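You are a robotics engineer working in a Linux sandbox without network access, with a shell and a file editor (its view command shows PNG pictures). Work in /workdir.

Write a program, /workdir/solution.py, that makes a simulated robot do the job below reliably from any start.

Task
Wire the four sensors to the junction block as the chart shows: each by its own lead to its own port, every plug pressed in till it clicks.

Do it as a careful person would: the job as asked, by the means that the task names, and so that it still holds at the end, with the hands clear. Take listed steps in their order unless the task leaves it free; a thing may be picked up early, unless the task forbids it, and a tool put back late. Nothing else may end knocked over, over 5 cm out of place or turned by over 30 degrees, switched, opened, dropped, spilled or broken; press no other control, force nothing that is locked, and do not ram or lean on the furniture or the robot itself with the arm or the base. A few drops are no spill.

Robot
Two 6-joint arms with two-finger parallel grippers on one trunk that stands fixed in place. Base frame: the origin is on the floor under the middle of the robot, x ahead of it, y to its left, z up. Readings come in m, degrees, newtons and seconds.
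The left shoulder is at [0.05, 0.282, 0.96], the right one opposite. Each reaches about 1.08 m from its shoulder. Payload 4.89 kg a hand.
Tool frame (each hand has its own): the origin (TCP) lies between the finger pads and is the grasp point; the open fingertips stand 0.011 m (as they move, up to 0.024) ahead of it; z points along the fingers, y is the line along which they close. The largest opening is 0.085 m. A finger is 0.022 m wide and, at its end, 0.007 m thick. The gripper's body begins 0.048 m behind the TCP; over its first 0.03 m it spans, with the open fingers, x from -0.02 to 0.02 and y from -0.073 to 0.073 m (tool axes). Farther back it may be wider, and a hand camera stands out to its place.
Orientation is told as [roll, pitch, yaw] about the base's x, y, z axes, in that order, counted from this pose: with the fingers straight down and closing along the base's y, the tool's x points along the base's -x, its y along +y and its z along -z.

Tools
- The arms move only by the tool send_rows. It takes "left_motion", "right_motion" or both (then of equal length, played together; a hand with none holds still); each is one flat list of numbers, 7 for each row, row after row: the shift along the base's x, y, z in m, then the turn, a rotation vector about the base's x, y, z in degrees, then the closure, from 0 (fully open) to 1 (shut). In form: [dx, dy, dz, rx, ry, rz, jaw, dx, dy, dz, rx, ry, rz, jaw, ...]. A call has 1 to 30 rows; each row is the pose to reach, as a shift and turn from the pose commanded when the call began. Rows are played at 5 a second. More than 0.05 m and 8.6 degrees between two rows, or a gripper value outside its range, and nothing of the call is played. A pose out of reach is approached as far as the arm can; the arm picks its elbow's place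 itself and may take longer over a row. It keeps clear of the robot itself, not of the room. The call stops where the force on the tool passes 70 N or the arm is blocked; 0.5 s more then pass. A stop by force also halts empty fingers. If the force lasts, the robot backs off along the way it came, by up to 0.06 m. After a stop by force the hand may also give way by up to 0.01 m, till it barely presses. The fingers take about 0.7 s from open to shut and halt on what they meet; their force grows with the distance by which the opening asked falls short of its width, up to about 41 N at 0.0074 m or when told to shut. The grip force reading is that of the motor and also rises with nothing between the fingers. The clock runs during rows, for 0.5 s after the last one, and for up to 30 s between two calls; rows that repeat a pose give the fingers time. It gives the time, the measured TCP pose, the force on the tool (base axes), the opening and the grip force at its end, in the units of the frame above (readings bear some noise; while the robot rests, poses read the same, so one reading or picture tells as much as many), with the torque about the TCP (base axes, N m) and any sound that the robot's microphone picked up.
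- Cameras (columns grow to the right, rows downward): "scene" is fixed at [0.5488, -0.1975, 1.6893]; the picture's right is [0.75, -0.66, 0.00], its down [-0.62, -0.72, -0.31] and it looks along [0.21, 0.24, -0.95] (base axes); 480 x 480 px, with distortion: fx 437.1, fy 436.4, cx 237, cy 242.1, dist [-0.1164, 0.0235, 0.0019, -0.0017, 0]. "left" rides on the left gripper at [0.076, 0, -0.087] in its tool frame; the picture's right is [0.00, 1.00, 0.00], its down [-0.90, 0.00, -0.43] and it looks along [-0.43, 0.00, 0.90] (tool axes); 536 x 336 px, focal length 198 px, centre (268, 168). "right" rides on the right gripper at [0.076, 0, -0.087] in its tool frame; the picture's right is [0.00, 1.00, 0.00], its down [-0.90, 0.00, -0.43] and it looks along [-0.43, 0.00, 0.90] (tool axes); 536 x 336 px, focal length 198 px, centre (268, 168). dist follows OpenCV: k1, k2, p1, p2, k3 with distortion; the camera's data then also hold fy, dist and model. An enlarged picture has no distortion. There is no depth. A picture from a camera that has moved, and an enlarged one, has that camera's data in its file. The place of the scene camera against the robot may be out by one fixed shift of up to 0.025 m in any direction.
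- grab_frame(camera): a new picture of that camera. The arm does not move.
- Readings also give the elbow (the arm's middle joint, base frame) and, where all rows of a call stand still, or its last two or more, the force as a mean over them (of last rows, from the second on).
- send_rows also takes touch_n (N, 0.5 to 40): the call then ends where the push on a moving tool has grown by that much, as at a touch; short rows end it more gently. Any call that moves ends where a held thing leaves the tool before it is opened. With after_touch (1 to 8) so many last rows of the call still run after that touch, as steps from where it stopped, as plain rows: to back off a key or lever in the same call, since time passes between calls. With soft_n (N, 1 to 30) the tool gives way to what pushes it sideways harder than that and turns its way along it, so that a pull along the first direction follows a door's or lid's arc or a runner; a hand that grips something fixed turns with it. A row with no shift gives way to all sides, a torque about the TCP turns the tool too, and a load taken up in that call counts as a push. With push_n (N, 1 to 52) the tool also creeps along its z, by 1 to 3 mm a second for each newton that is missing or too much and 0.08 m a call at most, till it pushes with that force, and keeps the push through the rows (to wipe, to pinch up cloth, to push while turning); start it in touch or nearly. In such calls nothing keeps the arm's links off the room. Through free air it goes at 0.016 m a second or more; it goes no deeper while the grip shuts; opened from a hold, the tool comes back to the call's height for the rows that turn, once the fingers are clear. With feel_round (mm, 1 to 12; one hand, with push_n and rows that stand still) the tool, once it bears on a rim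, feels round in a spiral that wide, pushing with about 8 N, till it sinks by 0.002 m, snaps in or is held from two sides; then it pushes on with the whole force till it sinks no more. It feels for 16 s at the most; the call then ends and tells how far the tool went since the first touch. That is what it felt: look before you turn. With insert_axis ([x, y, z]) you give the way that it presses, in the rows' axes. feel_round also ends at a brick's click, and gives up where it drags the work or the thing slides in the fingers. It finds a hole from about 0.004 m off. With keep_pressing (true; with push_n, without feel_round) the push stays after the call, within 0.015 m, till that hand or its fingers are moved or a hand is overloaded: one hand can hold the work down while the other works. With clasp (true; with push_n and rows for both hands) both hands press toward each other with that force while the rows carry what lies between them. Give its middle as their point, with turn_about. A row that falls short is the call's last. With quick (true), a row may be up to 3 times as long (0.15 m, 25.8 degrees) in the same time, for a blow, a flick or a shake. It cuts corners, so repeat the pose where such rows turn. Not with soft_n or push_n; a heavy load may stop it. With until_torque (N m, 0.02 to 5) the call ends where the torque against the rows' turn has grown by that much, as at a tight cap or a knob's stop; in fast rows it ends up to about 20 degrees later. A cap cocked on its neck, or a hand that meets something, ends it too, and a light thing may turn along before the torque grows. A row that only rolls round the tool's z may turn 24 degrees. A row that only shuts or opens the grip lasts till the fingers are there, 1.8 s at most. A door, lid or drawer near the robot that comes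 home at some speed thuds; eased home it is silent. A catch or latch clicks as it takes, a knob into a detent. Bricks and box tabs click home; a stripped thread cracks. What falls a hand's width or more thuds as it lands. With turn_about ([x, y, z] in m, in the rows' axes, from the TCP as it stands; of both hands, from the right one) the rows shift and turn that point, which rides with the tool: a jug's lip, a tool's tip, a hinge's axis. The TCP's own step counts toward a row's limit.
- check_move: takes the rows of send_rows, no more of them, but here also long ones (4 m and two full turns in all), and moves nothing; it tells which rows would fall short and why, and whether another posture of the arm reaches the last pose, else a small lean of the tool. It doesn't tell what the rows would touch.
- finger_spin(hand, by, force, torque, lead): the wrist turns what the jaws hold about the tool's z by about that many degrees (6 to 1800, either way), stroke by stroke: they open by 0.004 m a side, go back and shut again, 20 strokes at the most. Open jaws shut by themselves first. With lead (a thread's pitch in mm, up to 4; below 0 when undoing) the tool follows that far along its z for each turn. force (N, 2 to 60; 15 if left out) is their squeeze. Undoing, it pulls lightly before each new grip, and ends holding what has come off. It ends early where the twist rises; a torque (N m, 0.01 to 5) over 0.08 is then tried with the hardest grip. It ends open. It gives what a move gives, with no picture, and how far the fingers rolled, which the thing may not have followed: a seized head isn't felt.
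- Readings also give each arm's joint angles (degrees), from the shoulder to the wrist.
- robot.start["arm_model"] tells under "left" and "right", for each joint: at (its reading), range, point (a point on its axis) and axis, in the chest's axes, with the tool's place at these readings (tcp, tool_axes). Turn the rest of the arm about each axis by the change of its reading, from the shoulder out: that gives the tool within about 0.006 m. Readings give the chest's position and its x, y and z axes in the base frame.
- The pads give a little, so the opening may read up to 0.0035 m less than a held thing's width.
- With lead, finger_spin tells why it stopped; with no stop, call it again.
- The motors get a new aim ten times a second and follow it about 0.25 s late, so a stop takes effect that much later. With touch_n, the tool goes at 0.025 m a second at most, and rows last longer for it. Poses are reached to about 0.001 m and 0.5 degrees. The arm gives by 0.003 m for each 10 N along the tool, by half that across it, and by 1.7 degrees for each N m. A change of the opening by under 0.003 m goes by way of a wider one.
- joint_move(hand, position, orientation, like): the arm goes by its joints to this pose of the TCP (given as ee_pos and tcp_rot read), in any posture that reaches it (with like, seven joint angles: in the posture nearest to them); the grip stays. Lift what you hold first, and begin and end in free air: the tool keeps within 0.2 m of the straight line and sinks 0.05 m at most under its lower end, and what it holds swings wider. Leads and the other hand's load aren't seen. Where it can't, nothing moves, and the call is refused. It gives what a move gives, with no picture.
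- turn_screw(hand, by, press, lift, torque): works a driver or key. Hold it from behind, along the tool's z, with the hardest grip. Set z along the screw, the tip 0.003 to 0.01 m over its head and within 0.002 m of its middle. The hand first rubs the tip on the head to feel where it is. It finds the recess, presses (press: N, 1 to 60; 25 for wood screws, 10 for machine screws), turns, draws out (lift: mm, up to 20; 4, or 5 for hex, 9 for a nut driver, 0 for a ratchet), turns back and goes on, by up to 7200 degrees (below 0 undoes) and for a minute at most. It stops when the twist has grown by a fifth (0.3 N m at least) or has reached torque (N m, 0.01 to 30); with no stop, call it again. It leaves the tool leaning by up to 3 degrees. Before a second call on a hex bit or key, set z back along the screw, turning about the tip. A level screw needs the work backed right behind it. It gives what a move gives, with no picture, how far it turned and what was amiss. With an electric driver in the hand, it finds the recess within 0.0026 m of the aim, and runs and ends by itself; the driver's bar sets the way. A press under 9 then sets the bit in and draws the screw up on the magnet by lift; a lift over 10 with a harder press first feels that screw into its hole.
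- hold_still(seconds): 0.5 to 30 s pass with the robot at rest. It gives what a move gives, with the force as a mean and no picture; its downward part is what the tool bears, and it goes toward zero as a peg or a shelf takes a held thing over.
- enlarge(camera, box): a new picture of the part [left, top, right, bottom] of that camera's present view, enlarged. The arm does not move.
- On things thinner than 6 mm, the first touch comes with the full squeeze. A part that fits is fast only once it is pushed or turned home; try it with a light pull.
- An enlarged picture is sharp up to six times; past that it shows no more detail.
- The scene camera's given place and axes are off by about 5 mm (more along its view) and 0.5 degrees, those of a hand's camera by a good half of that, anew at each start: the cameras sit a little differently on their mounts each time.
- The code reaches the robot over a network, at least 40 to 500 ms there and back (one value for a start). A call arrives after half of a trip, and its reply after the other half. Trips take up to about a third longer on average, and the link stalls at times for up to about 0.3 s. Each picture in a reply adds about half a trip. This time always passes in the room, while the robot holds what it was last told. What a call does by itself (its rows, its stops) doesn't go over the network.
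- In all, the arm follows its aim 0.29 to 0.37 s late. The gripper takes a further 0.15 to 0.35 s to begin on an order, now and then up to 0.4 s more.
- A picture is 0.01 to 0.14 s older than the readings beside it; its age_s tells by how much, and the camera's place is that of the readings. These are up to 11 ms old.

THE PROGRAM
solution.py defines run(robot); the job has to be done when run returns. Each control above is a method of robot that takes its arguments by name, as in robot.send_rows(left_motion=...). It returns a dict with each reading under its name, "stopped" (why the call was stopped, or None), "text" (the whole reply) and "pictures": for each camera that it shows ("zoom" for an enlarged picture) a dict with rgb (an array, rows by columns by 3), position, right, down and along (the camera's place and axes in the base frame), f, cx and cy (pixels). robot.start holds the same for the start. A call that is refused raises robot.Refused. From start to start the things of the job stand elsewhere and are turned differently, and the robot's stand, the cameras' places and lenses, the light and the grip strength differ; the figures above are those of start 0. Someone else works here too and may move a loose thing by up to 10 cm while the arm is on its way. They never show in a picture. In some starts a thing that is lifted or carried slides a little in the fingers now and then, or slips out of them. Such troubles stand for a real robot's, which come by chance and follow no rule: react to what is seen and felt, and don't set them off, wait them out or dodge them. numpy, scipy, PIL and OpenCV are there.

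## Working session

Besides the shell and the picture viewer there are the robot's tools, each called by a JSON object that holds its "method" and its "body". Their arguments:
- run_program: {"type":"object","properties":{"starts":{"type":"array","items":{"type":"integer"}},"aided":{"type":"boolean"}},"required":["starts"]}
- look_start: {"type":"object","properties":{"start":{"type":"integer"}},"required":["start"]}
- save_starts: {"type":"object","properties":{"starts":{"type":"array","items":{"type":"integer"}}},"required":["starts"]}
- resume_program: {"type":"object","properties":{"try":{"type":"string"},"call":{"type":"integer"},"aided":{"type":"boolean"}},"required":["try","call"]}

Start 0 reads:
t: 0.0
left_ee_pos: [0.6455, 0.243, 1.047]
left_tcp_rot: [0.0, 0.0, 0.0]
left_wrist_force: [-0.3, 0.4, 0.0]
left_ft_torque: [0.0, -0.04, -0.02]
left_finger_gap: 0.0853
left_gripper_force: 0.0
left_joint angles: [4.1, 15.4, 0.0, 86.4, 101.9, 90.0, 4.1]
left_elbow: [0.1747, 0.4056, 1.3689]
right_ee_pos: [0.5381, -0.1567, 1.073]
right_tcp_rot: [0.0, 0.0, -0.1]
right_wrist_force: [-1.1, 0.2, -0.1]
right_ft_torque: [0.01, -0.03, -0.01]
right_finger_gap: 0.0852
right_gripper_force: 0.3
right_joint angles: [14.6, 5.8, 0.0, 94.1, 100.0, 90.0, 14.7]
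right_elbow: [0.0996, -0.4023, 1.3825]
chest position: [0.0001, 0.0001, 0.9599]
chest axes: [[1.0, -0.0004, 0.0], [0.0004, 1.0, 0.0], [0.0, 0.0, 1.0]]
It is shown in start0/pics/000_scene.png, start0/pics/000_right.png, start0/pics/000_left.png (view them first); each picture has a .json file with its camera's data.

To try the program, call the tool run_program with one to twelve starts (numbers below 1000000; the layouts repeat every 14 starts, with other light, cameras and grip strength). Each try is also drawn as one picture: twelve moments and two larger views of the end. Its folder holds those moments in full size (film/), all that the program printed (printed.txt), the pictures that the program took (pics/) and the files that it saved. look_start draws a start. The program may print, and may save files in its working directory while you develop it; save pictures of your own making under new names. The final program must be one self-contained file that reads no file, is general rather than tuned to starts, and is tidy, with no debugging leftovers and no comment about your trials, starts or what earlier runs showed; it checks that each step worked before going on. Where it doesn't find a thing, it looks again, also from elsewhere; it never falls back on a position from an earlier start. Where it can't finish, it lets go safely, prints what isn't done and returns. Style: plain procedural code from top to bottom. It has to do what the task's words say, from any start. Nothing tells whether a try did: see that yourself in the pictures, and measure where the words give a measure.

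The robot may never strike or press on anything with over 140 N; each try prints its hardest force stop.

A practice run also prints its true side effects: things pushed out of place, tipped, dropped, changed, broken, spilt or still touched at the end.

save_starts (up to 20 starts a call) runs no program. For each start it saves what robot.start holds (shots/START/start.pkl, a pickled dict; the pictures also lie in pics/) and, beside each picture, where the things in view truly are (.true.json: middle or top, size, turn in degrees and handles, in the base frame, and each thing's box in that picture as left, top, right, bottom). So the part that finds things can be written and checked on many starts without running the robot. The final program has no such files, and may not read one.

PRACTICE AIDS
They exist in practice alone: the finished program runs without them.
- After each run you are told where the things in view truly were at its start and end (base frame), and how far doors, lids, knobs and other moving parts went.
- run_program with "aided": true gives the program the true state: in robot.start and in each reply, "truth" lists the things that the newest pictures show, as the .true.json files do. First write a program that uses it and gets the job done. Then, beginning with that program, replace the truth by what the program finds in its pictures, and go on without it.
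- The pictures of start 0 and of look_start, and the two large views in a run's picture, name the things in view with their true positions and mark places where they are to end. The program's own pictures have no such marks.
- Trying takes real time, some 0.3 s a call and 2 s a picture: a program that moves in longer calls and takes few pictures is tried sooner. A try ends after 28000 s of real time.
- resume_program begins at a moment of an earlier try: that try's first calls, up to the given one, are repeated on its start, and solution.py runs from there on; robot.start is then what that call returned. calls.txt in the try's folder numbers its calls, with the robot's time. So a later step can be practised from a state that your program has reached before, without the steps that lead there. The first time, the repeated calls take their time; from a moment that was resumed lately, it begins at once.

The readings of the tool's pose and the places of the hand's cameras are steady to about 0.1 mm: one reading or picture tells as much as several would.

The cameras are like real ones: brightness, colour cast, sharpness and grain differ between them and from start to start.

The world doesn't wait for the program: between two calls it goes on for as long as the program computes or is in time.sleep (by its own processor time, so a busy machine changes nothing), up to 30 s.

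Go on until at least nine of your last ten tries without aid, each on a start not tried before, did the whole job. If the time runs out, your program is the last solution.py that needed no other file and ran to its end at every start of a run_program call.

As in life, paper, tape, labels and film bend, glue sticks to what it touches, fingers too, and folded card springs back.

```bash
cd /workdir; ls -laR . | head -50; cat start0/pics/*.json; nproc; free -g; python3 -c "import cv2, scipy, numpy; print(cv2.__version__, scipy.__version__, numpy.__version__)"
```

```text
.:
total 16
drwxr-xr-x  4 agent agent 4096 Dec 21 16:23 .
drwxr-xr-x 22 root  root  4096 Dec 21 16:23 ..
drwxr-xr-x  2 agent agent 4096 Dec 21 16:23 pics
drwxr-xr-x  3 agent agent 4096 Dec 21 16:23 start0

./pics:
total 8
drwxr-xr-x 2 agent agent 4096 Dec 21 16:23 .
drwxr-xr-x 4 agent agent 4096 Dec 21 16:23 ..

./start0:
total 12
drwxr-xr-x 3 agent agent 4096 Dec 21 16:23 .
drwxr-xr-x 4 agent agent 4096 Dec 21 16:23 ..
drwxr-xr-x 2 agent agent 4096 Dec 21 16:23 pics

./start0/pics:
total 796
drwxr-xr-x 2 agent agent   4096 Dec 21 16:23 .
drwxr-xr-x 3 agent agent   4096 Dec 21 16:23 ..
-rw-r--r-- 1 agent agent    195 Jan  1  1970 000_left.json
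-rw-r--r-- 1 agent agent 232977 Jan  1  1970 000_left.png
-rw-r--r-- 1 agent agent    197 Jan  1  1970 000_right.json
-rw-r--r-- 1 agent agent 227464 Jan  1  1970 000_right.png
-rw-r--r-- 1 agent agent    277 Jan  1  1970 000_scene.json
-rw-r--r-- 1 agent agent 329901 Jan  1  1970 000_scene.png
{"position": [0.569, 0.2428, 1.1337], "right": [0.0003, 1.0, -0.0009], "down": [0.9027, 0.0001, 0.4304], "along": [0.4303, -0.0009, -0.9027], "f": 197.6, "cx": 268.0, "cy": 168.0, "age_s": 0.038}{"position": [0.4625, -0.1573, 1.1602], "right": [0.0003, 1.0, 0.0001], "down": [0.9025, -0.0003, 0.4306], "along": [0.4306, -0.0001, -0.9025], "f": 197.6, "cx": 268.0, "cy": 168.0, "age_s": 0.022}{"position": [0.5488, -0.1975, 1.6893], "right": [0.7549, -0.6558, 0.0], "down": [-0.6226, -0.7167, -0.3141], "along": [0.206, 0.2371, -0.9494], "f": 437.1, "cx": 237.0, "cy": 242.1, "fy": 436.4, "dist": [-0.1164, 0.0235, 0.0019, -0.0017, 0], "model": "radial", "age_s": 0.066}2
               total        used        free      shared  buff/cache   available
Mem:               3           0           3           0           0           3
Swap:              0           0           0
4.12.0 1.16.1 2.3.5
```

View /workdir/start0/pics/000_scene.png

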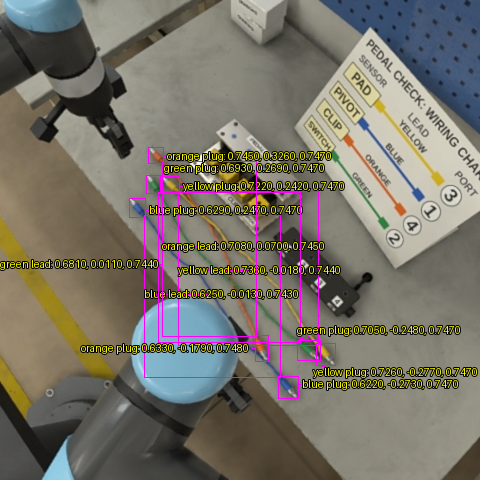

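View /workdir/start0/pics/000_right.png

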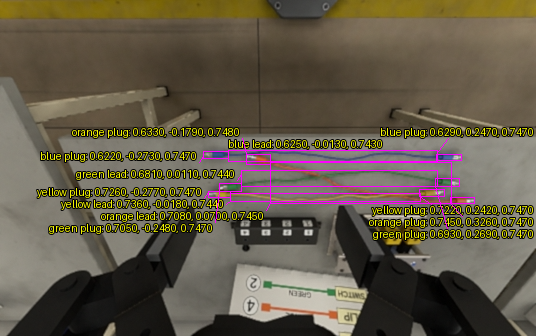

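View /workdir/start0/pics/000_left.png

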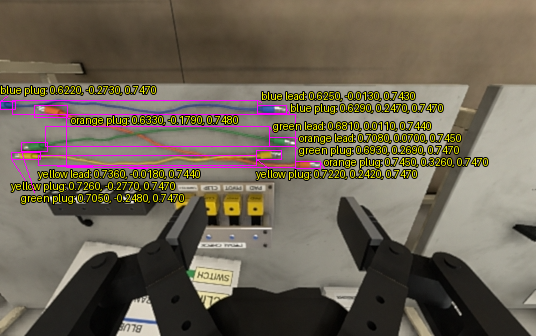

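{"method": "save_starts", "body": {"starts": [0,1,2,3,4,5,6,7,8,9,10,11,12,13]}}

```text
shots/0: start.pkl, pics/000_scene.true.json, pics/000_right.true.json, pics/000_left.true.json
shots/1: start.pkl, pics/000_scene.true.json, pics/000_right.true.json, pics/000_left.true.json
shots/2: start.pkl, pics/000_scene.true.json, pics/000_right.true.json, pics/000_left.true.json
shots/3: start.pkl, pics/000_scene.true.json, pics/000_right.true.json, pics/000_left.true.json
shots/4: start.pkl, pics/000_scene.true.json, pics/000_right.true.json, pics/000_left.true.json
shots/5: start.pkl, pics/000_scene.true.json, pics/000_right.true.json, pics/000_left.true.json
shots/6: start.pkl, pics/000_scene.true.json, pics/000_right.true.json, pics/000_left.true.json
shots/7: start.pkl, pics/000_scene.true.json, pics/000_right.true.json, pics/000_left.true.json
shots/8: start.pkl, pics/000_scene.true.json, pics/000_right.true.json, pics/000_left.true.json
shots/9: start.pkl, pics/000_scene.true.json, pics/000_right.true.json, pics/000_left.true.json
shots/10: start.pkl, pics/000_scene.true.json, pics/000_right.true.json, pics/000_left.true.json
shots/11: start.pkl, pics/000_scene.true.json, pics/000_right.true.json, pics/000_left.true.json
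shots/12: start.pkl, pics/000_scene.true.json, pics/000_right.true.json, pics/000_left.true.json
shots/13: start.pkl, pics/000_scene.true.json, pics/000_right.true.json, pics/000_left.true.json
```

```bash
cd /workdir; ls -la shots/0 shots/0/pics; cat shots/0/pics/000_scene.true.json; echo; python3 -c "
import pickle
s=pickle.load(open('shots/0/start.pkl','rb'))
for k,v in s.items():
    if k=='pictures':
        for c,p in v.items():
            print(c,{a:(b.shape if a=='rgb' else b) for a,b in p.items()})
    else: print(k,repr(v))
"; pip list 2>/dev/null; fc-list | head -30
```

```text
shots/0:
total 1748
drwxr-xr-x  3 agent agent    4096 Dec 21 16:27 .
drwxr-xr-x 16 agent agent    4096 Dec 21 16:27 ..
drwxr-xr-x  2 agent agent    4096 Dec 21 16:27 pics
-rw-r--r--  1 agent agent 1776529 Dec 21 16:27 start.pkl

shots/0/pics:
total 780
drwxr-xr-x 2 agent agent   4096 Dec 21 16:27 .
drwxr-xr-x 3 agent agent   4096 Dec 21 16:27 ..
-rw-r--r-- 1 agent agent    195 Jan  1  1970 000_left.json
-rw-r--r-- 1 agent agent 221283 Jan  1  1970 000_left.png
-rw-r--r-- 1 agent agent   2227 Jan  1  1970 000_left.true.json
-rw-r--r-- 1 agent agent    197 Jan  1  1970 000_right.json
-rw-r--r-- 1 agent agent 216340 Jan  1  1970 000_right.png
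-rw-r--r-- 1 agent agent   2240 Jan  1  1970 000_right.true.json
-rw-r--r-- 1 agent agent    277 Jan  1  1970 000_scene.json
-rw-r--r-- 1 agent agent 321632 Jan  1  1970 000_scene.png
-rw-r--r-- 1 agent agent   2240 Jan  1  1970 000_scene.true.json
{"time_s": 0.0, "things": [{"name": "yellow lead", "centre": [0.736, -0.018, 0.744], "corners": [[0.727, -0.252, 0.747], [0.727, -0.252, 0.747], [0.725, 0.217, 0.747], [0.725, 0.217, 0.747]], "top_z": 0.747, "box": [178, 191, 318, 345]}, {"name": "yellow plug", "centre": [0.722, 0.242, 0.747], "size": [0.015, 0.015, 0.054], "yaw": 54.0, "tilt": 90, "foot_top_z": [0.74, 0.755], "box": [161, 176, 179, 193]}, {"name": "yellow plug", "centre": [0.726, -0.277, 0.747], "size": [0.015, 0.015, 0.054], "yaw": 50.0, "tilt": 90, "foot_top_z": [0.74, 0.755], "box": [316, 343, 335, 365]}, {"name": "blue lead", "centre": [0.625, -0.013, 0.743], "corners": [[0.622, -0.248, 0.747], [0.628, 0.222, 0.747], [0.628, 0.222, 0.747], [0.622, -0.248, 0.747]], "top_z": 0.747, "box": [144, 215, 280, 377]}, {"name": "blue plug", "centre": [0.629, 0.247, 0.747], "size": [0.015, 0.015, 0.054], "yaw": 55.0, "tilt": 90, "foot_top_z": [0.74, 0.755], "box": [129, 198, 145, 217]}, {"name": "blue plug", "centre": [0.622, -0.273, 0.747], "size": [0.015, 0.015, 0.054], "yaw": 35.0, "tilt": 90, "foot_top_z": [0.74, 0.755], "box": [278, 376, 298, 398]}, {"name": "orange lead", "centre": [0.708, 0.07, 0.745], "corners": [[0.64, -0.155, 0.747], [0.745, 0.301, 0.747], [0.745, 0.301, 0.747], [0.64, -0.155, 0.747]], "top_z": 0.75, "box": [162, 161, 256, 336]}, {"name": "orange plug", "centre": [0.745, 0.326, 0.747], "size": [0.015, 0.015, 0.054], "yaw": -1.0, "tilt": 90, "foot_top_z": [0.738, 0.757], "box": [148, 147, 163, 163]}, {"name": "orange plug", "centre": [0.633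, -0.179, 0.748], "size": [0.015, 0.015, 0.054], "yaw": -180.0, "tilt": 91, "foot_top_z": [0.739, 0.757], "box": [255, 335, 268, 361]}, {"name": "green lead", "centre": [0.681, 0.011, 0.744], "corners": [[0.702, -0.223, 0.747], [0.702, -0.223, 0.747], [0.69, 0.244, 0.747], [0.69, 0.244, 0.747]], "top_z": 0.747, "box": [158, 192, 300, 342]}, {"name": "green plug", "centre": [0.693, 0.269, 0.747], "size": [0.015, 0.015, 0.054], "yaw": 172.0, "tilt": 90, "foot_top_z": [0.738, 0.757], "box": [146, 175, 160, 193]}, {"name": "green plug", "centre": [0.705, -0.248, 0.747], "size": [0.015, 0.015, 0.054], "yaw": 8.0, "tilt": 90, "foot_top_z": [0.738, 0.757], "box": [297, 340, 320, 360]}]}
stopped None
text 't: 0.0\nleft_ee_pos: [0.6455, 0.243, 1.047]\nleft_tcp_rot: [0.0, 0.0, 0.0]\nleft_wrist_force: [-0.3, 0.4, 0.0]\nleft_ft_torque: [0.0, -0.04, -0.02]\nleft_finger_gap: 0.0853\nleft_gripper_force: 0.0\nleft_joint angles: [4.1, 15.4, 0.0, 86.4, 101.9, 90.0, 4.1]\nleft_elbow: [0.1747, 0.4056, 1.3689]\nright_ee_pos: [0.5381, -0.1567, 1.073]\nright_tcp_rot: [0.0, 0.0, -0.1]\nright_wrist_force: [-1.1, 0.2, -0.1]\nright_ft_torque: [0.01, -0.03, -0.01]\nright_finger_gap: 0.0852\nright_gripper_force: 0.3\nright_joint angles: [14.6, 5.8, 0.0, 94.1, 100.0, 90.0, 14.7]\nright_elbow: [0.0996, -0.4023, 1.3825]\nchest position: [0.0001, 0.0001, 0.9599]\nchest axes: [[1.0, -0.0004, 0.0], [0.0004, 1.0, 0.0], [0.0, 0.0, 1.0]]'
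t 0.0
left_ee_pos [0.6455, 0.243, 1.047]
left_tcp_rot [0.0, 0.0, 0.0]
left_wrist_force [-0.3, 0.4, 0.0]
left_ft_torque [0.0, -0.04, -0.02]
left_finger_gap 0.0853
left_gripper_force 0.0
left_joint angles [4.1, 15.4, 0.0, 86.4, 101.9, 90.0, 4.1]
left_elbow [0.1747, 0.4056, 1.3689]
right_ee_pos [0.5381, -0.1567, 1.073]
right_tcp_rot [0.0, 0.0, -0.1]
right_wrist_force [-1.1, 0.2, -0.1]
right_ft_torque [0.01, -0.03, -0.01]
right_finger_gap 0.0852
right_gripper_force 0.3
right_joint angles [14.6, 5.8, 0.0, 94.1, 100.0, 90.0, 14.7]
right_elbow [0.0996, -0.4023, 1.3825]
chest position [0.0001, 0.0001, 0.9599]
chest axes [[1.0, -0.0004, 0.0], [0.0004, 1.0, 0.0], [0.0, 0.0, 1.0]]
scene {'position': array([ 0.5488, -0.1975,  1.6893]), 'right': array([ 0.7549, -0.6558,  0.    ]), 'down': array([-0.6226, -0.7167, -0.3141]), 'along': array([ 0.206 ,  0.2371, -0.9494]), 'f': 437.1, 'cx': 237.0, 'cy': 242.1, 'fy': 436.4, 'dist': array([-0.1164,  0.0235,  0.0019, -0.0017,  0.    ]), 'model': 'radial', 'age_s': 0.066, 'rgb': (480, 480, 3)}
right {'position': array([ 0.4625, -0.1573,  1.1602]), 'right': array([3.e-04, 1.e+00, 1.e-04]), 'down': array([ 9.025e-01, -3.000e-04,  4.306e-01]), 'along': array([ 4.306e-01, -1.000e-04, -9.025e-01]), 'f': 197.6, 'cx': 268.0, 'cy': 168.0, 'age_s': 0.022, 'rgb': (336, 536, 3)}
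left {'position': array([0.569 , 0.2428, 1.1337]), 'right': array([ 3.e-04,  1.e+00, -9.e-04]), 'down': array([9.027e-01, 1.000e-04, 4.304e-01]), 'along': array([ 4.303e-01, -9.000e-04, -9.027e-01]), 'f': 197.6, 'cx': 268.0, 'cy': 168.0, 'age_s': 0.038, 'rgb': (336, 536, 3)}
arm_model {'left': {'at': [4.14, 15.43, 0.0, 86.45, 101.88, 90.0, 4.12], 'range': [[-170.0, 170.0], [-95.0, 112.0], [0.0, 0.0], [2.0, 164.0], [-66.0, 273.0], [-170.0, 170.0], [-175.0, 175.0]], 'point': [[0.06, 0.42, 0.0], [0.05, 0.2824, 0.0], [0.05, 0.2824, 0.0], [0.1723, 0.4049, 0.4097], [0.5549, 0.3772, 0.329], [0.5457, 0.2505, 0.329], [0.6455, 0.2433, 0.229]], 'axis': [[0.0, 0.0, -1.0], [0.0722, 0.9974, 0.0], [0.0, 0.0, 0.0], [0.0722, 0.9974, 0.0], [-0.0722, -0.9974, 0.0], [0.9974, -0.0722, 0.0001], [-0.0001, 0.0001, 1.0]], 'slides': [False, False, False, False, False, False, False], 'tcp': [0.6455, 0.2432, 0.0869], 'tool_axes': [[-1.0, 0.0004, -0.0001], [0.0004, 1.0, -0.0001], [0.0001, -0.0001, -1.0]]}, 'right': {'at': [14.63, 5.8, 0.0, 94.15, 99.99, 89.97, 14.67], 'range': [[-170.0, 170.0], [-95.0, 112.0], [0.0, 0.0], [2.0, 164.0], [-66.0, 273.0], [-170.0, 170.0], [-175.0, 175.0]], 'point': [[0.06, -0.42, 0.0], [0.0251, -0.2865, 0.0], [0.0251, -0.2865, 0.0], [0.0998, -0.4024, 0.4228], [0.4734, -0.3048, 0.3551], [0.4413, -0.182, 0.3551], [0.5381, -0.1566, 0.2552]], 'axis': [[0.0, 0.0, 1.0], [-0.2526, 0.9676, 0.0], [0.0, 0.0, 0.0], [-0.2526, 0.9676, 0.0], [0.2526, -0.9676, 0.0], [-0.9676, -0.2526, -0.0008], [0.0006, 0.0008, -1.0]], 'slides': [False, False, False, False, False, False, False], 'tcp': [0.5382, -0.1565, 0.1132], 'tool_axes': [[-1.0, 0.0007, -0.0006], [0.0007, 1.0, 0.0008], [0.0006, 0.0008, -1.0]]}}bash: fc-list: command not found
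```

```bash
cd /workdir; mkdir -p v; python3 -c "
import pickle, numpy as np, cv2
ims=[]
for i in range(14):
    s=pickle.load(open(f'shots/{i}/start.pkl','rb'))
    im=s['pictures']['scene']['rgb'][:,:,::-1].copy()
    cv2.putText(im,str(i),(5,25),0,0.9,(0,0,255),2)
    ims.append(im)
    print(i,im.shape,s['pictures']['scene']['position'],s['left_ee_pos'],s['right_ee_pos'], s['chest position'] if 'chest position' in s else '')
ims+= [np.zeros_like(ims[0])]*4
for j in range(3):
    cv2.imwrite(f'v/scenes{j}.png',np.vstack([np.hstack(ims[6*j:6*j+3]),np.hstack(ims[6*j+3:6*j+6])]))
"
```

```text
0 (480, 480, 3) [ 0.5488 -0.1975  1.6893] [0.6455, 0.243, 1.047] [0.5381, -0.1567, 1.073] [0.0001, 0.0001, 0.9599]
1 (480, 480, 3) [0.6097 0.0431 1.7803] [0.6216, 0.2367, 1.0186] [0.5899, -0.2507, 1.0516] [-0.0001, -0.0001, 0.9599]
2 (480, 480, 3) [0.5204 0.1816 1.7016] [0.5193, 0.2107, 1.0118] [0.5666, -0.2205, 1.0906] [-0.0, -0.0, 0.96]
3 (480, 480, 3) [0.5923 0.3389 1.7016] [0.5816, 0.2382, 1.0521] [0.6008, -0.2433, 1.1001] [-0.0002, 0.0, 0.9602]
4 (480, 480, 3) [0.4895 0.0239 1.7686] [0.6135, 0.2572, 1.1031] [0.5005, -0.2521, 1.0945] [-0.0, -0.0, 0.9599]
5 (480, 480, 3) [ 0.5569 -0.0454  1.7511] [0.5244, 0.1976, 1.1132] [0.6708, -0.3026, 1.0828] [-0.0001, -0.0, 0.96]
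6 (480, 480, 3) [0.2718 0.1568 2.039 ] [0.6221, 0.4258, 1.0993] [0.5887, -0.2164, 1.0534] [-0.0001, 0.0, 0.9601]
7 (480, 480, 3) [0.5684 0.0849 1.7699] [0.5419, 0.2688, 1.0977] [0.5192, -0.2109, 1.1065] [0.0001, 0.0001, 0.9602]
8 (480, 480, 3) [ 0.5367 -0.6386  1.4919] [0.5989, 0.1903, 1.0786] [0.5721, -0.2728, 1.0919] [0.0, -0.0, 0.9599]
9 (480, 480, 3) [0.5053 0.182  2.0333] [0.5552, 0.0759, 1.0933] [0.6488, -0.3662, 1.0945] [-0.0001, 0.0003, 0.9601]
10 (480, 480, 3) [ 0.4022 -0.0933  1.7829] [0.5523, 0.096, 1.0055] [0.5491, -0.4141, 1.0107] [0.0, 0.0, 0.9601]
11 (480, 480, 3) [0.6445 0.1236 1.7401] [0.6155, 0.2004, 1.036] [0.503, -0.2472, 1.0825] [-0.0001, 0.0001, 0.96]
12 (480, 480, 3) [0.6488 0.2287 1.7255] [0.6418, 0.1836, 1.0397] [0.6167, -0.3043, 1.0903] [0.0, -0.0002, 0.9601]
13 (480, 480, 3) [0.342  0.1761 2.0358] [0.5131, 0.3203, 1.1059] [0.6012, -0.1482, 1.0387] [0.0, 0.0, 0.96]
```

View /workdir/v/scenes0.png

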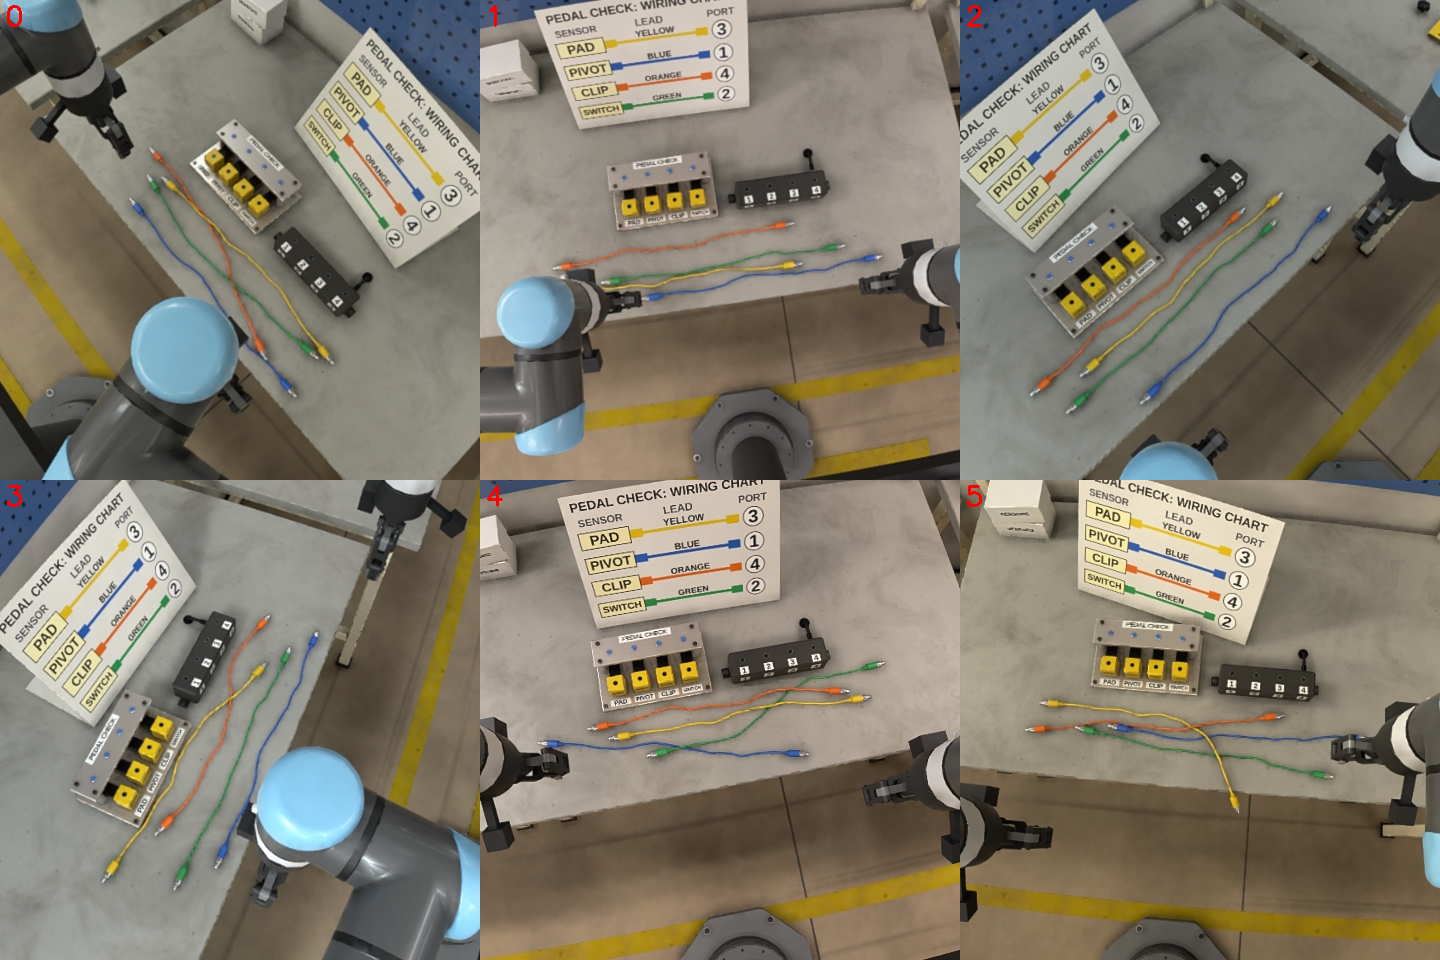

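View /workdir/v/scenes1.png

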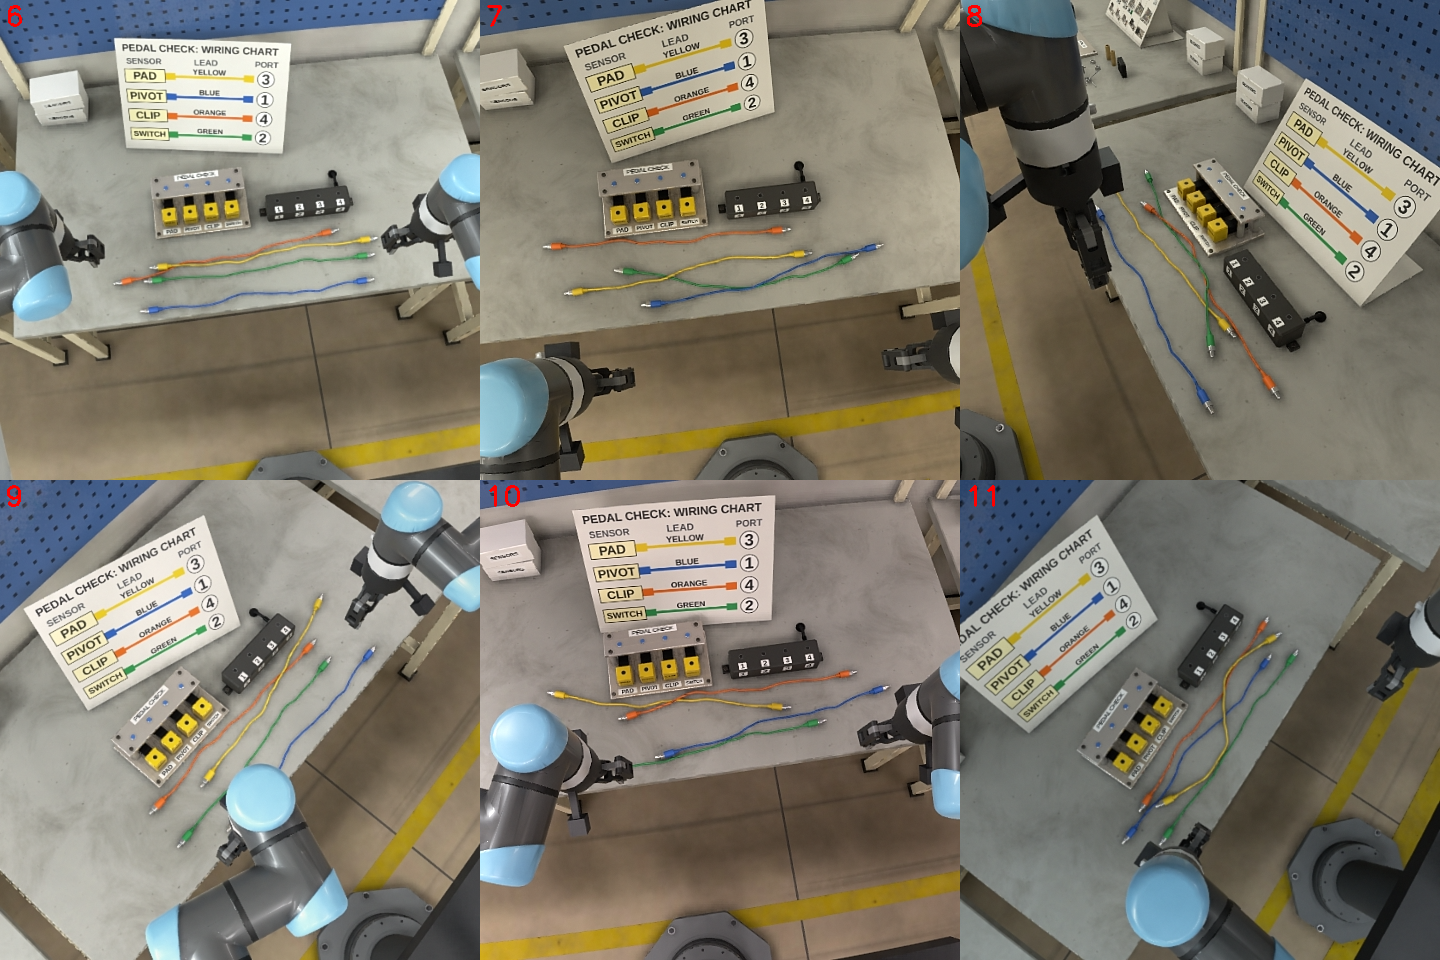

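View /workdir/v/scenes2.png

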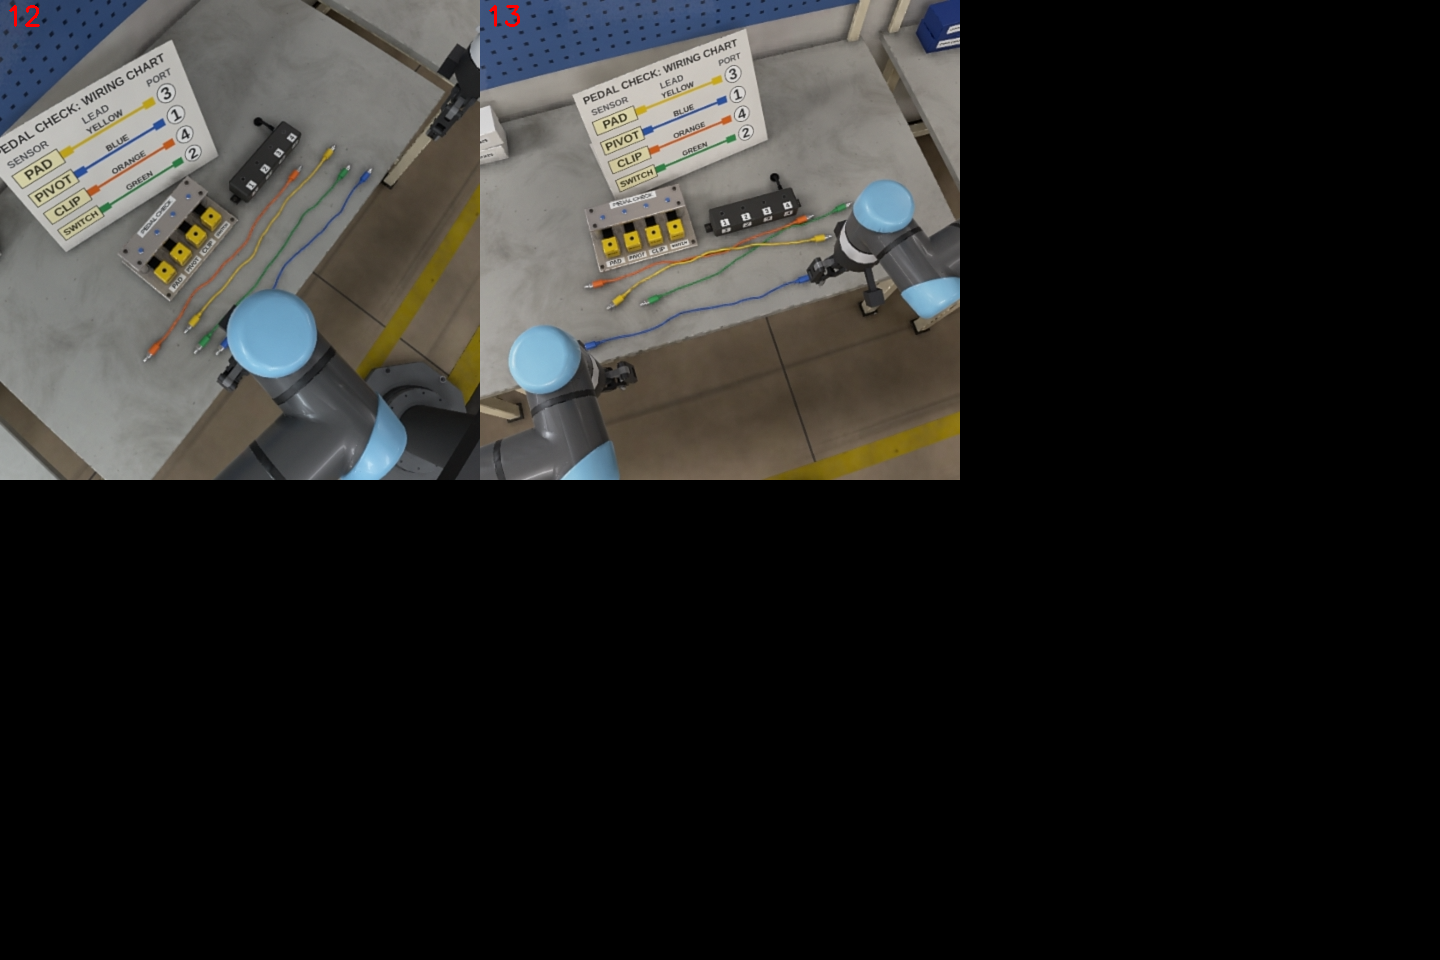

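```bash
cd /workdir; cat > solution.py <<'EOF'
import numpy as np, pickle
from scipy.spatial.transform import Rotation as Rot
R0=np.diag([-1.,1,-1])
def run(robot):
    st=robot.start
    cmd={h:[np.array(st[h+'_ee_pos']),Rot.from_euler('xyz',st[h+'_tcp_rot'],degrees=True).as_matrix()@R0] for h in('left','right')}
    log=[]
    def go(h,p,rpy,jaw=0):
        R=Rot.from_euler('xyz',rpy,degrees=True).as_matrix()@R0
        d=np.array(p)-cmd[h][0]; rv=Rot.from_matrix(R@cmd[h][1].T).as_rotvec(degrees=True)
        n=int(max(np.linalg.norm(d)/.04,np.linalg.norm(rv)/8))+1
        rows=[]
        for i in list(range(1,n+1))+[n]:
            rows+=list(d*i/n)+list(rv*i/n)+[jaw]
        r=robot.send_rows(**{h+'_motion':[float(x) for x in rows]})
        cmd[h]=[np.array(p),R]
        print(r['text']); print(list(r['pictures'].keys()))
        log.append(r)
        return r
    def shot(h,boxes=()):
        r=robot.grab_frame(camera=h); log.append(r); print(r['text'])
        for b in boxes:
            r=robot.enlarge(camera=h,box=b); log.append(r); print(r['text'], r['pictures']['zoom']['rgb'].shape, {k:v for k,v in r['pictures']['zoom'].items() if k!='rgb'})
    go('right',[0.6,-0.4,1.05],[0,0,0])
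    shot('scene',[[190,110,310,240],[260,215,380,335]])
    go('left',[0.80,0.12,0.92],[0,0,0])
    shot('left',[[180,60,356,236]])
    go('left',[0.84,0.12,0.88],[0,0,0])
    shot('left',[[180,60,356,236]])
    go('left',[0.84,-0.1,0.88],[0,0,0])
    shot('left',[[180,60,356,236]])
    go('left',[0.73,0.26,0.82],[0,0,0])
    shot('left',[[180,60,356,236]])
    go('left',[0.63,0.25,0.79],[0,0,0])
    shot('left',[[180,60,356,236]])
    go('left',[0.70,0.05,0.86],[0,-45,0])
    shot('left',[[180,60,356,236]])
    pickle.dump(log,open('log.pkl','wb'))
EOF
```

```text
(no output)
```

{"method": "run_program", "body": {"starts": [0], "aided": true}}

```text
start 0: the program ran to its end; ended at 24 s after 22 calls; force stops 0; side effects: none; picture: runs/002_start0/film.png
truly, at the start (base frame, m): yellow lead middle [0.736, -0.018, 0.744]; yellow plug middle [0.722, 0.242, 0.747], turned 54.0 degrees; yellow plug middle [0.726, -0.277, 0.747], turned 50.0 degrees; blue lead middle [0.625, -0.013, 0.743]; blue plug middle [0.629, 0.247, 0.747], turned 55.0 degrees; blue plug middle [0.622, -0.273, 0.747], turned 35.0 degrees; orange lead middle [0.708, 0.07, 0.745]; orange plug middle [0.745, 0.326, 0.747], turned -1.0 degrees; orange plug middle [0.633, -0.179, 0.748], turned -180.0 degrees; green lead middle [0.681, 0.011, 0.744]; green plug middle [0.693, 0.269, 0.747], turned 172.0 degrees; green plug middle [0.705, -0.248, 0.747], turned 8.0 degrees
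truly, at the end (base frame, m): yellow lead middle [0.736, -0.018, 0.744]; yellow plug middle [0.722, 0.242, 0.747], turned 54.0 degrees; yellow plug middle [0.726, -0.277, 0.747], turned 50.0 degrees; blue lead middle [0.625, -0.013, 0.743]; blue plug middle [0.629, 0.247, 0.747], turned 55.0 degrees; blue plug middle [0.622, -0.273, 0.747], turned 35.0 degrees; orange lead middle [0.708, 0.07, 0.745]; orange plug middle [0.745, 0.326, 0.747], turned -1.0 degrees; orange plug middle [0.633, -0.179, 0.748], turned -180.0 degrees; green lead middle [0.681, 0.011, 0.744]; green plug middle [0.693, 0.269, 0.747], turned 172.0 degrees; green plug middle [0.705, -0.248, 0.747], turned 8.0 degrees; wiring chart middle [1.107, -0.06, 0.873], turned -101.0 degrees
 0.0001], [0.0, -0.0001, 1.0]]
[]
taken
1.91 times; it has an f, cx and cy of its own (336, 536, 3) {'position': array([0.6502, 0.3034, 0.9071]), 'right': array([ 2.0e-04,  1.0e+00, -1.5e-03]), 'down': array([9.012e-01, 5.000e-04, 4.334e-01]), 'along': array([ 0.4334, -0.0015, -0.9012]), 'f': 377.2, 'cx': 268.0, 'cy': 206.2, 'age_s': 0.024}
t: 19.0
left_ee_pos: [0.6315, 0.2951, 0.7917]
left_tcp_rot: [-0.1, -0.3, 0.0]
left_wrist_force: [0.0, 0.2, -0.6]
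left_ft_torque: [-0.02, 0.0, 0.04]
left_finger_gap: 0.0853
left_gripper_force: 0.0
left_joint angles: [-0.9, 29.7, 0.0, 109.2, 139.2, 89.9, -1.0]
left_elbow: [0.2725, 0.4184, 1.3297]
right_ee_pos: [0.5982, -0.4002, 1.0512]
right_tcp_rot: [0.0, 0.0, -0.1]
right_wrist_force: [-0.6, -0.1, -0.3]
right_ft_torque: [-0.01, 0.02, 0.05]
right_finger_gap: 0.0852
right_gripper_force: 0.0
right_joint angles: [-12.3, 5.4, 0.0, 97.9, 103.3, 89.9, -12.3]
right_elbow: [0.1019, -0.4233, 1.3846]
left joints allow a turn about the tool's z of: [170.0, -170.0]
chest position: [0.0001, 0.0001, 0.9599]
chest axes: [[1.0, 0.0, 0.0], [0.0, 1.0, 0.0], [0.0, 0.0, 1.0]]
[]
taken
1.91 times; it has an f, cx and cy of its own (336, 536, 3) {'position': array([0.5546, 0.2947, 0.8778]), 'right': array([ 4.0e-04,  1.0e+00, -1.7e-03]), 'down': array([9.012e-01, 5.000e-04, 4.334e-01]), 'along': array([ 0.4334, -0.0017, -0.9012]), 'f': 377.2, 'cx': 268.0, 'cy': 206.2, 'age_s': 0.036}
t: 22.4
left_ee_pos: [0.6962, 0.0968, 0.8601]
left_tcp_rot: [0.0, -45.2, 0.0]
left_wrist_force: [0.0, -0.8, 0.2]
left_ft_torque: [-0.02, 0.01, 0.03]
left_finger_gap: 0.0853
left_gripper_force: 0.0
left_joint angles: [21.2, 38.6, 0.0, 108.7, 190.4, 104.9, 15.3]
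left_elbow: [0.3059, 0.3173, 1.2933]
right_ee_pos: [0.598, -0.4004, 1.0513]
right_tcp_rot: [0.0, 0.0, -0.1]
right_wrist_force: [-0.4, 0.0, 0.8]
right_ft_torque: [0.0, 0.0, 0.02]
right_finger_gap: 0.0852
right_gripper_force: 0.0
right_joint angles: [-12.3, 5.4, 0.0, 97.9, 103.3, 89.9, -12.3]
right_elbow: [0.1019, -0.4233, 1.3846]
left joints allow a turn about the tool's z of: [190.0, -160.0]
chest position: [0.0001, 0.0001, 0.9599]
chest axes: [[1.0, -0.0001, 0.0], [0.0001, 1.0, 0.0], [0.0, 0.0, 1.0]]
[]
taken
1.91 times; it has an f, cx and cy of its own (336, 536, 3) {'position': array([0.5809, 0.0962, 0.8672]), 'right': array([-1.5e-03,  1.0e+00, -2.0e-04]), 'down': array([3.313e-01, 8.000e-04, 9.435e-01]), 'along': array([ 0.9435,  0.0014, -0.3314]), 'f': 377.2, 'cx': 268.0, 'cy': 206.2, 'age_s': 0.024}
```

```bash
cd /workdir; ls -R runs/002_start0 | head -80; cat runs/002_start0/calls.txt; head -120 runs/002_start0/printed.txt
```

```text
runs/002_start0:
calls.txt
film
film.png
log.pkl
pics
printed.txt
solution.py

runs/002_start0/film:
00_0s.png
01_0s.png
02_3s.png
03_3s.png
04_9s.png
05_9s.png
06_16s.png
07_16s.png
08_23s.png
09_23s.png
10_24s.png
11_24s.png

runs/002_start0/pics:
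000_left.json
000_left.png
000_right.json
000_right.png
000_scene.json
000_scene.png
002_scene.json
002_scene.png
003_zoom.json
003_zoom.png
004_zoom.json
004_zoom.png
006_left.json
006_left.png
007_zoom.json
007_zoom.png
010_left.json
010_left.png
011_zoom.json
011_zoom.png
013_left.json
013_left.png
014_zoom.json
014_zoom.png
017_left.json
017_left.png
018_zoom.json
018_zoom.png
020_left.json
020_left.png
021_zoom.json
021_zoom.png
024_left.json
024_left.png
025_zoom.json
025_zoom.png
1 2.5 s send_rows
2 2.9 s grab_frame
3 3.4 s enlarge
4 3.9 s enlarge
5 6.4 s send_rows
6 6.8 s grab_frame
7 7.3 s enlarge
8 9.1 s send_rows
9 9.4 s grab_frame
10 9.9 s enlarge
11 12.0 s send_rows
12 12.4 s grab_frame
13 12.8 s enlarge
14 16.3 s send_rows
15 16.6 s grab_frame
16 17.1 s enlarge
17 19.0 s send_rows
18 19.4 s grab_frame
19 19.8 s enlarge
20 22.4 s send_rows
21 22.7 s grab_frame
22 23.2 s enlarge
t: 2.5
left_ee_pos: [0.6454, 0.2431, 1.0471]
left_tcp_rot: [0.0, 0.0, 0.0]
left_wrist_force: [0.1, -0.1, 0.0]
left_ft_torque: [0.0, 0.02, -0.01]
left_finger_gap: 0.0853
left_gripper_force: 0.1
left_joint angles: [4.1, 15.4, 0.0, 86.4, 101.9, 90.0, 4.1]
left_elbow: [0.1747, 0.4056, 1.3689]
right_ee_pos: [0.5982, -0.4005, 1.0519]
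right_tcp_rot: [0.1, 0.0, -0.1]
right_wrist_force: [0.0, 0.0, -0.3]
right_ft_torque: [0.02, -0.01, 0.01]
right_finger_gap: 0.0852
right_gripper_force: 0.1
right_joint angles: [-12.4, 5.4, 0.0, 97.8, 103.2, 89.9, -12.3]
right_elbow: [0.0992, -0.4225, 1.3821]
right joints allow a turn about the tool's z of: [180.0, -160.0]
chest position: [0.0001, 0.0001, 0.9599]
chest axes: [[1.0, 0.0, 0.0], [0.0, 1.0, 0.0], [0.0, 0.0, 1.0]]
[]
taken
3.63 times; it has an f, cx and cy of its own (480, 480, 3) {'position': array([ 0.5488, -0.1975,  1.6893]), 'right': array([ 0.7549, -0.6558,  0.    ]), 'down': array([-0.6226, -0.7167, -0.3141]), 'along': array([ 0.206 ,  0.2371, -0.9494]), 'f': 1584.8, 'cx': 191.4, 'cy': 487.6, 'age_s': 0.098}
3.91 times; it has an f, cx and cy of its own (480, 480, 3) {'position': array([ 0.5488, -0.1975,  1.6893]), 'right': array([ 0.7549, -0.6558,  0.    ]), 'down': array([-0.6226, -0.7167, -0.3141]), 'along': array([ 0.206 ,  0.2371, -0.9494]), 'f': 1709.4, 'cx': -90.1, 'cy': 108.9, 'age_s': 0.091}
t: 6.4
left_ee_pos: [0.7992, 0.1191, 0.9191]
left_tcp_rot: [0.0, 0.0, -0.1]
left_wrist_force: [0.1, -0.2, 1.0]
left_ft_torque: [0.02, -0.03, 0.02]
left_finger_gap: 0.0853
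left_gripper_force: 0.0
left_joint angles: [12.5, 46.1, 0.0, 57.7, 103.8, 90.0, 12.4]
left_elbow: [0.358, 0.3475, 1.2524]
right_ee_pos: [0.598, -0.4004, 1.052]
right_tcp_rot: [0.0, 0.0, -0.1]
right_wrist_force: [0.2, -0.2, -0.3]
right_ft_torque: [0.01, -0.03, 0.0]
right_finger_gap: 0.0852
right_gripper_force: 0.1
right_joint angles: [-12.3, 5.4, 0.0, 97.8, 103.2, 89.9, -12.3]
right_elbow: [0.0992, -0.4225, 1.3821]
left joints allow a turn about the tool's z of: [180.0, -160.0]
chest position: [0.0001, 0.0001, 0.9599]
chest axes: [[1.0, -0.0001, 0.0001], [0.0001, 1.0, 0.0], [-0.0001, 0.0, 1.0]]
[]
taken
1.91 times; it has an f, cx and cy of its own (336, 536, 3) {'position': array([0.723 , 0.1187, 1.0053]), 'right': array([-0.    ,  1.    , -0.0013]), 'down': array([9.027e-01, 6.000e-04, 4.303e-01]), 'along': array([ 0.4303, -0.001 , -0.9027]), 'f': 377.2, 'cx': 268.0, 'cy': 206.2, 'age_s': 0.027}
t: 9.1
left_ee_pos: [0.8392, 0.1195, 0.8795]
left_tcp_rot: [0.0, 0.0, 0.0]
left_wrist_force: [0.4, -0.2, 0.0]
left_ft_torque: [0.02, 0.01, 0.03]
left_finger_gap: 0.0853
left_gripper_force: 0.0
left_joint angles: [11.9, 53.8, 0.0, 49.4, 103.1, 90.0, 11.8]
left_elbow: [0.3939, 0.341, 1.2117]
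right_ee_pos: [0.598, -0.4003, 1.052]
right_tcp_rot: [0.0, 0.0, -0.1]
right_wrist_force: [-0.1, 0.1, -0.3]
right_ft_torque: [-0.01, 0.03, 0.0]
right_finger_gap: 0.0852
right_gripper_force: 0.1
right_joint angles: [-12.3, 5.4, 0.0, 97.8, 103.2, 89.9, -12.3]
right_elbow: [0.0992, -0.4225, 1.3821]
left joints allow a turn about the tool's z of: [180.0, -160.0]
chest position: [0.0001, 0.0001, 0.9599]
chest axes: [[1.0, 0.0, 0.0], [0.0, 1.0, 0.0], [0.0, 0.0, 1.0]]
[]
taken
1.91 times; it has an f, cx and cy of its own (336, 536, 3) {'position': array([0.7625, 0.1189, 0.9664]), 'right': array([ 1.e-04,  1.e+00, -6.e-04]), 'down': array([9.027e-01, 1.000e-04, 4.303e-01]), 'along': array([ 4.303e-01, -7.000e-04, -9.027e-01]), 'f': 377.2, 'cx': 268.0, 'cy': 206.2, 'age_s': 0.035}
t: 12.0
left_ee_pos: [0.8379, -0.0549, 0.8819]
left_tcp_rot: [0.0, -0.2, 0.0]
left_wrist_force: [-0.2, -0.8, 0.4]
left_ft_torque: [0.02, 0.0, -0.01]
left_finger_gap: 0.0853
left_gripper_force: 0.1
left_joint angles: [22.9, 77.9, 0.0, 1.1, 79.3, 90.1, 22.9]
left_elbow: [0.441, 0.2525, 1.0517]
left hand out of reach, approached as far as the arm can: row 5 (row 5: joint 3 at its end (1 is at the shoulder); short by 0.009 m and 0.0 degrees)
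right_ee_pos: [0.5982, -0.4002, 1.0512]
right_tcp_rot: [0.0, 0.0, -0.1]
right_wrist_force: [0.7, -0.5, -0.9]
right_ft_torque: [0.0, -0.03, 0.0]
right_finger_gap: 0.0852
right_gripper_force: 0.1
right_joint angles: [-12.3, 5.4, 0.0, 97.9, 103.3, 90.0, -12.2]
right_elbow: [0.0992, -0.4225, 1.3821]
left joints allow a turn about the tool's z of: [190.0, -150.0]
chest position: [0.0001, 0.0, 0.9599]
chest axes: [[1.0, -0.0001, -0.0001], [0.0001, 1.0, 0.0001], [0.0001, -0.0001, 1.0]]
[]
taken
1.91 times; it has an f, cx and cy of its own (336, 536, 3) {'position': array([ 0.7611, -0.0548,  0.9682]), 'right': array([ 2.0e-04,  1.0e+00, -1.7e-03]), 'down': array([9.013e-01, 5.000e-04, 4.332e-01]), 'along': array([ 0.4332, -0.0016, -0.9013]), 'f': 377.2, 'cx': 268.0, 'cy': 206.2, 'age_s': 0.016}
t: 16.3
left_ee_pos: [0.7268, 0.3039, 0.8208]
left_tcp_rot: [-0.1, -0.2, -0.1]
left_wrist_force: [0.1, -0.4, -1.4]
left_ft_torque: [0.02, -0.01, 0.0]
left_finger_gap: 0.0853
left_gripper_force: 0.1
left_joint angles: [-1.6, 36.4, 0.0, 91.3, 127.9, 89.9, -1.6]
left_elbow: [0.3117, 0.4201, 1.3013]
right_ee_pos: [0.5983, -0.4, 1.0513]
right_tcp_rot: [0.0, 0.0, 0.0]
right_wrist_force: [0.2, -0.5, 1.1]
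right_ft_torque: [-0.02, -0.03, -0.01]
right_finger_gap: 0.0852
right_gripper_force: 0.1
right_joint angles: [-12.3, 5.4, 0.0, 97.9, 103.3, 90.0, -12.2]
right_elbow: [0.1003, -0.423, 1.3838]
left joints allow a turn about the tool's z of: [170.0, -170.0]
chest position: [0.0001, 0.0001, 0.9599]
chest axes: [[1.0, 0.0001, 0.0], [-0.0001, 1.0, 0.0001], [0.0, -0.0001, 1.0]]
[]
taken
1.91 times; it has an f, cx and cy of its own (336, 536, 3) {'position': array([0.6502, 0.3034, 0.9071]), 'right': array([ 2.0e-04,  1.0e+00, -1.5e-03]), 'down': array([9.012e-01, 5.000e-04, 4.334e-01]), 'along': array([ 0.4334, -0.0015, -0.9012]), 'f': 377.2, 'cx': 268.0, 'cy': 206.2, 'age_s': 0.024}
t: 19.0
left_ee_pos: [0.6315, 0.2951, 0.7917]
left_tcp_rot: [-0.1, -0.3, 0.0]
```

```bash
cd /workdir; cat > mont.py <<'EOF'
import sys, cv2, numpy as np
out=sys.argv[1]; cols=int(sys.argv[2]); sc=float(sys.argv[3]); fs=sys.argv[4:]
ims=[cv2.imread(f) for f in fs]
ims=[cv2.resize(i,None,fx=sc,fy=sc,interpolation=cv2.INTER_CUBIC if sc>1 else cv2.INTER_AREA) for i in ims]
H=max(i.shape[0] for i in ims); W=max(i.shape[1] for i in ims)
rows=(len(ims)+cols-1)//cols
M=np.zeros((rows*H,cols*W,3),np.uint8)
for k,(i,f) in enumerate(zip(ims,fs)):
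    cv2.putText(i,f.split('/')[-1][:-4],(3,12),0,0.45,(0,0,255),1)
    M[k//cols*H:k//cols*H+i.shape[0],k%cols*W:k%cols*W+i.shape[1]]=i
cv2.imwrite(out,M)
EOF
P=runs/002_start0/pics; python3 mont.py v/a.png 2 1.5 $P/003_zoom.png $P/004_zoom.png; python3 mont.py v/b.png 2 1.4 $P/006_left.png $P/007_zoom.png $P/010_left.png $P/011_zoom.png $P/013_left.png $P/014_zoom.png;  python3 mont.py v/c.png 2 1.4 $P/017_left.png $P/018_zoom.png $P/020_left.png $P/021_zoom.png $P/024_left.png $P/025_zoom.png
```

```text
(no output)
```

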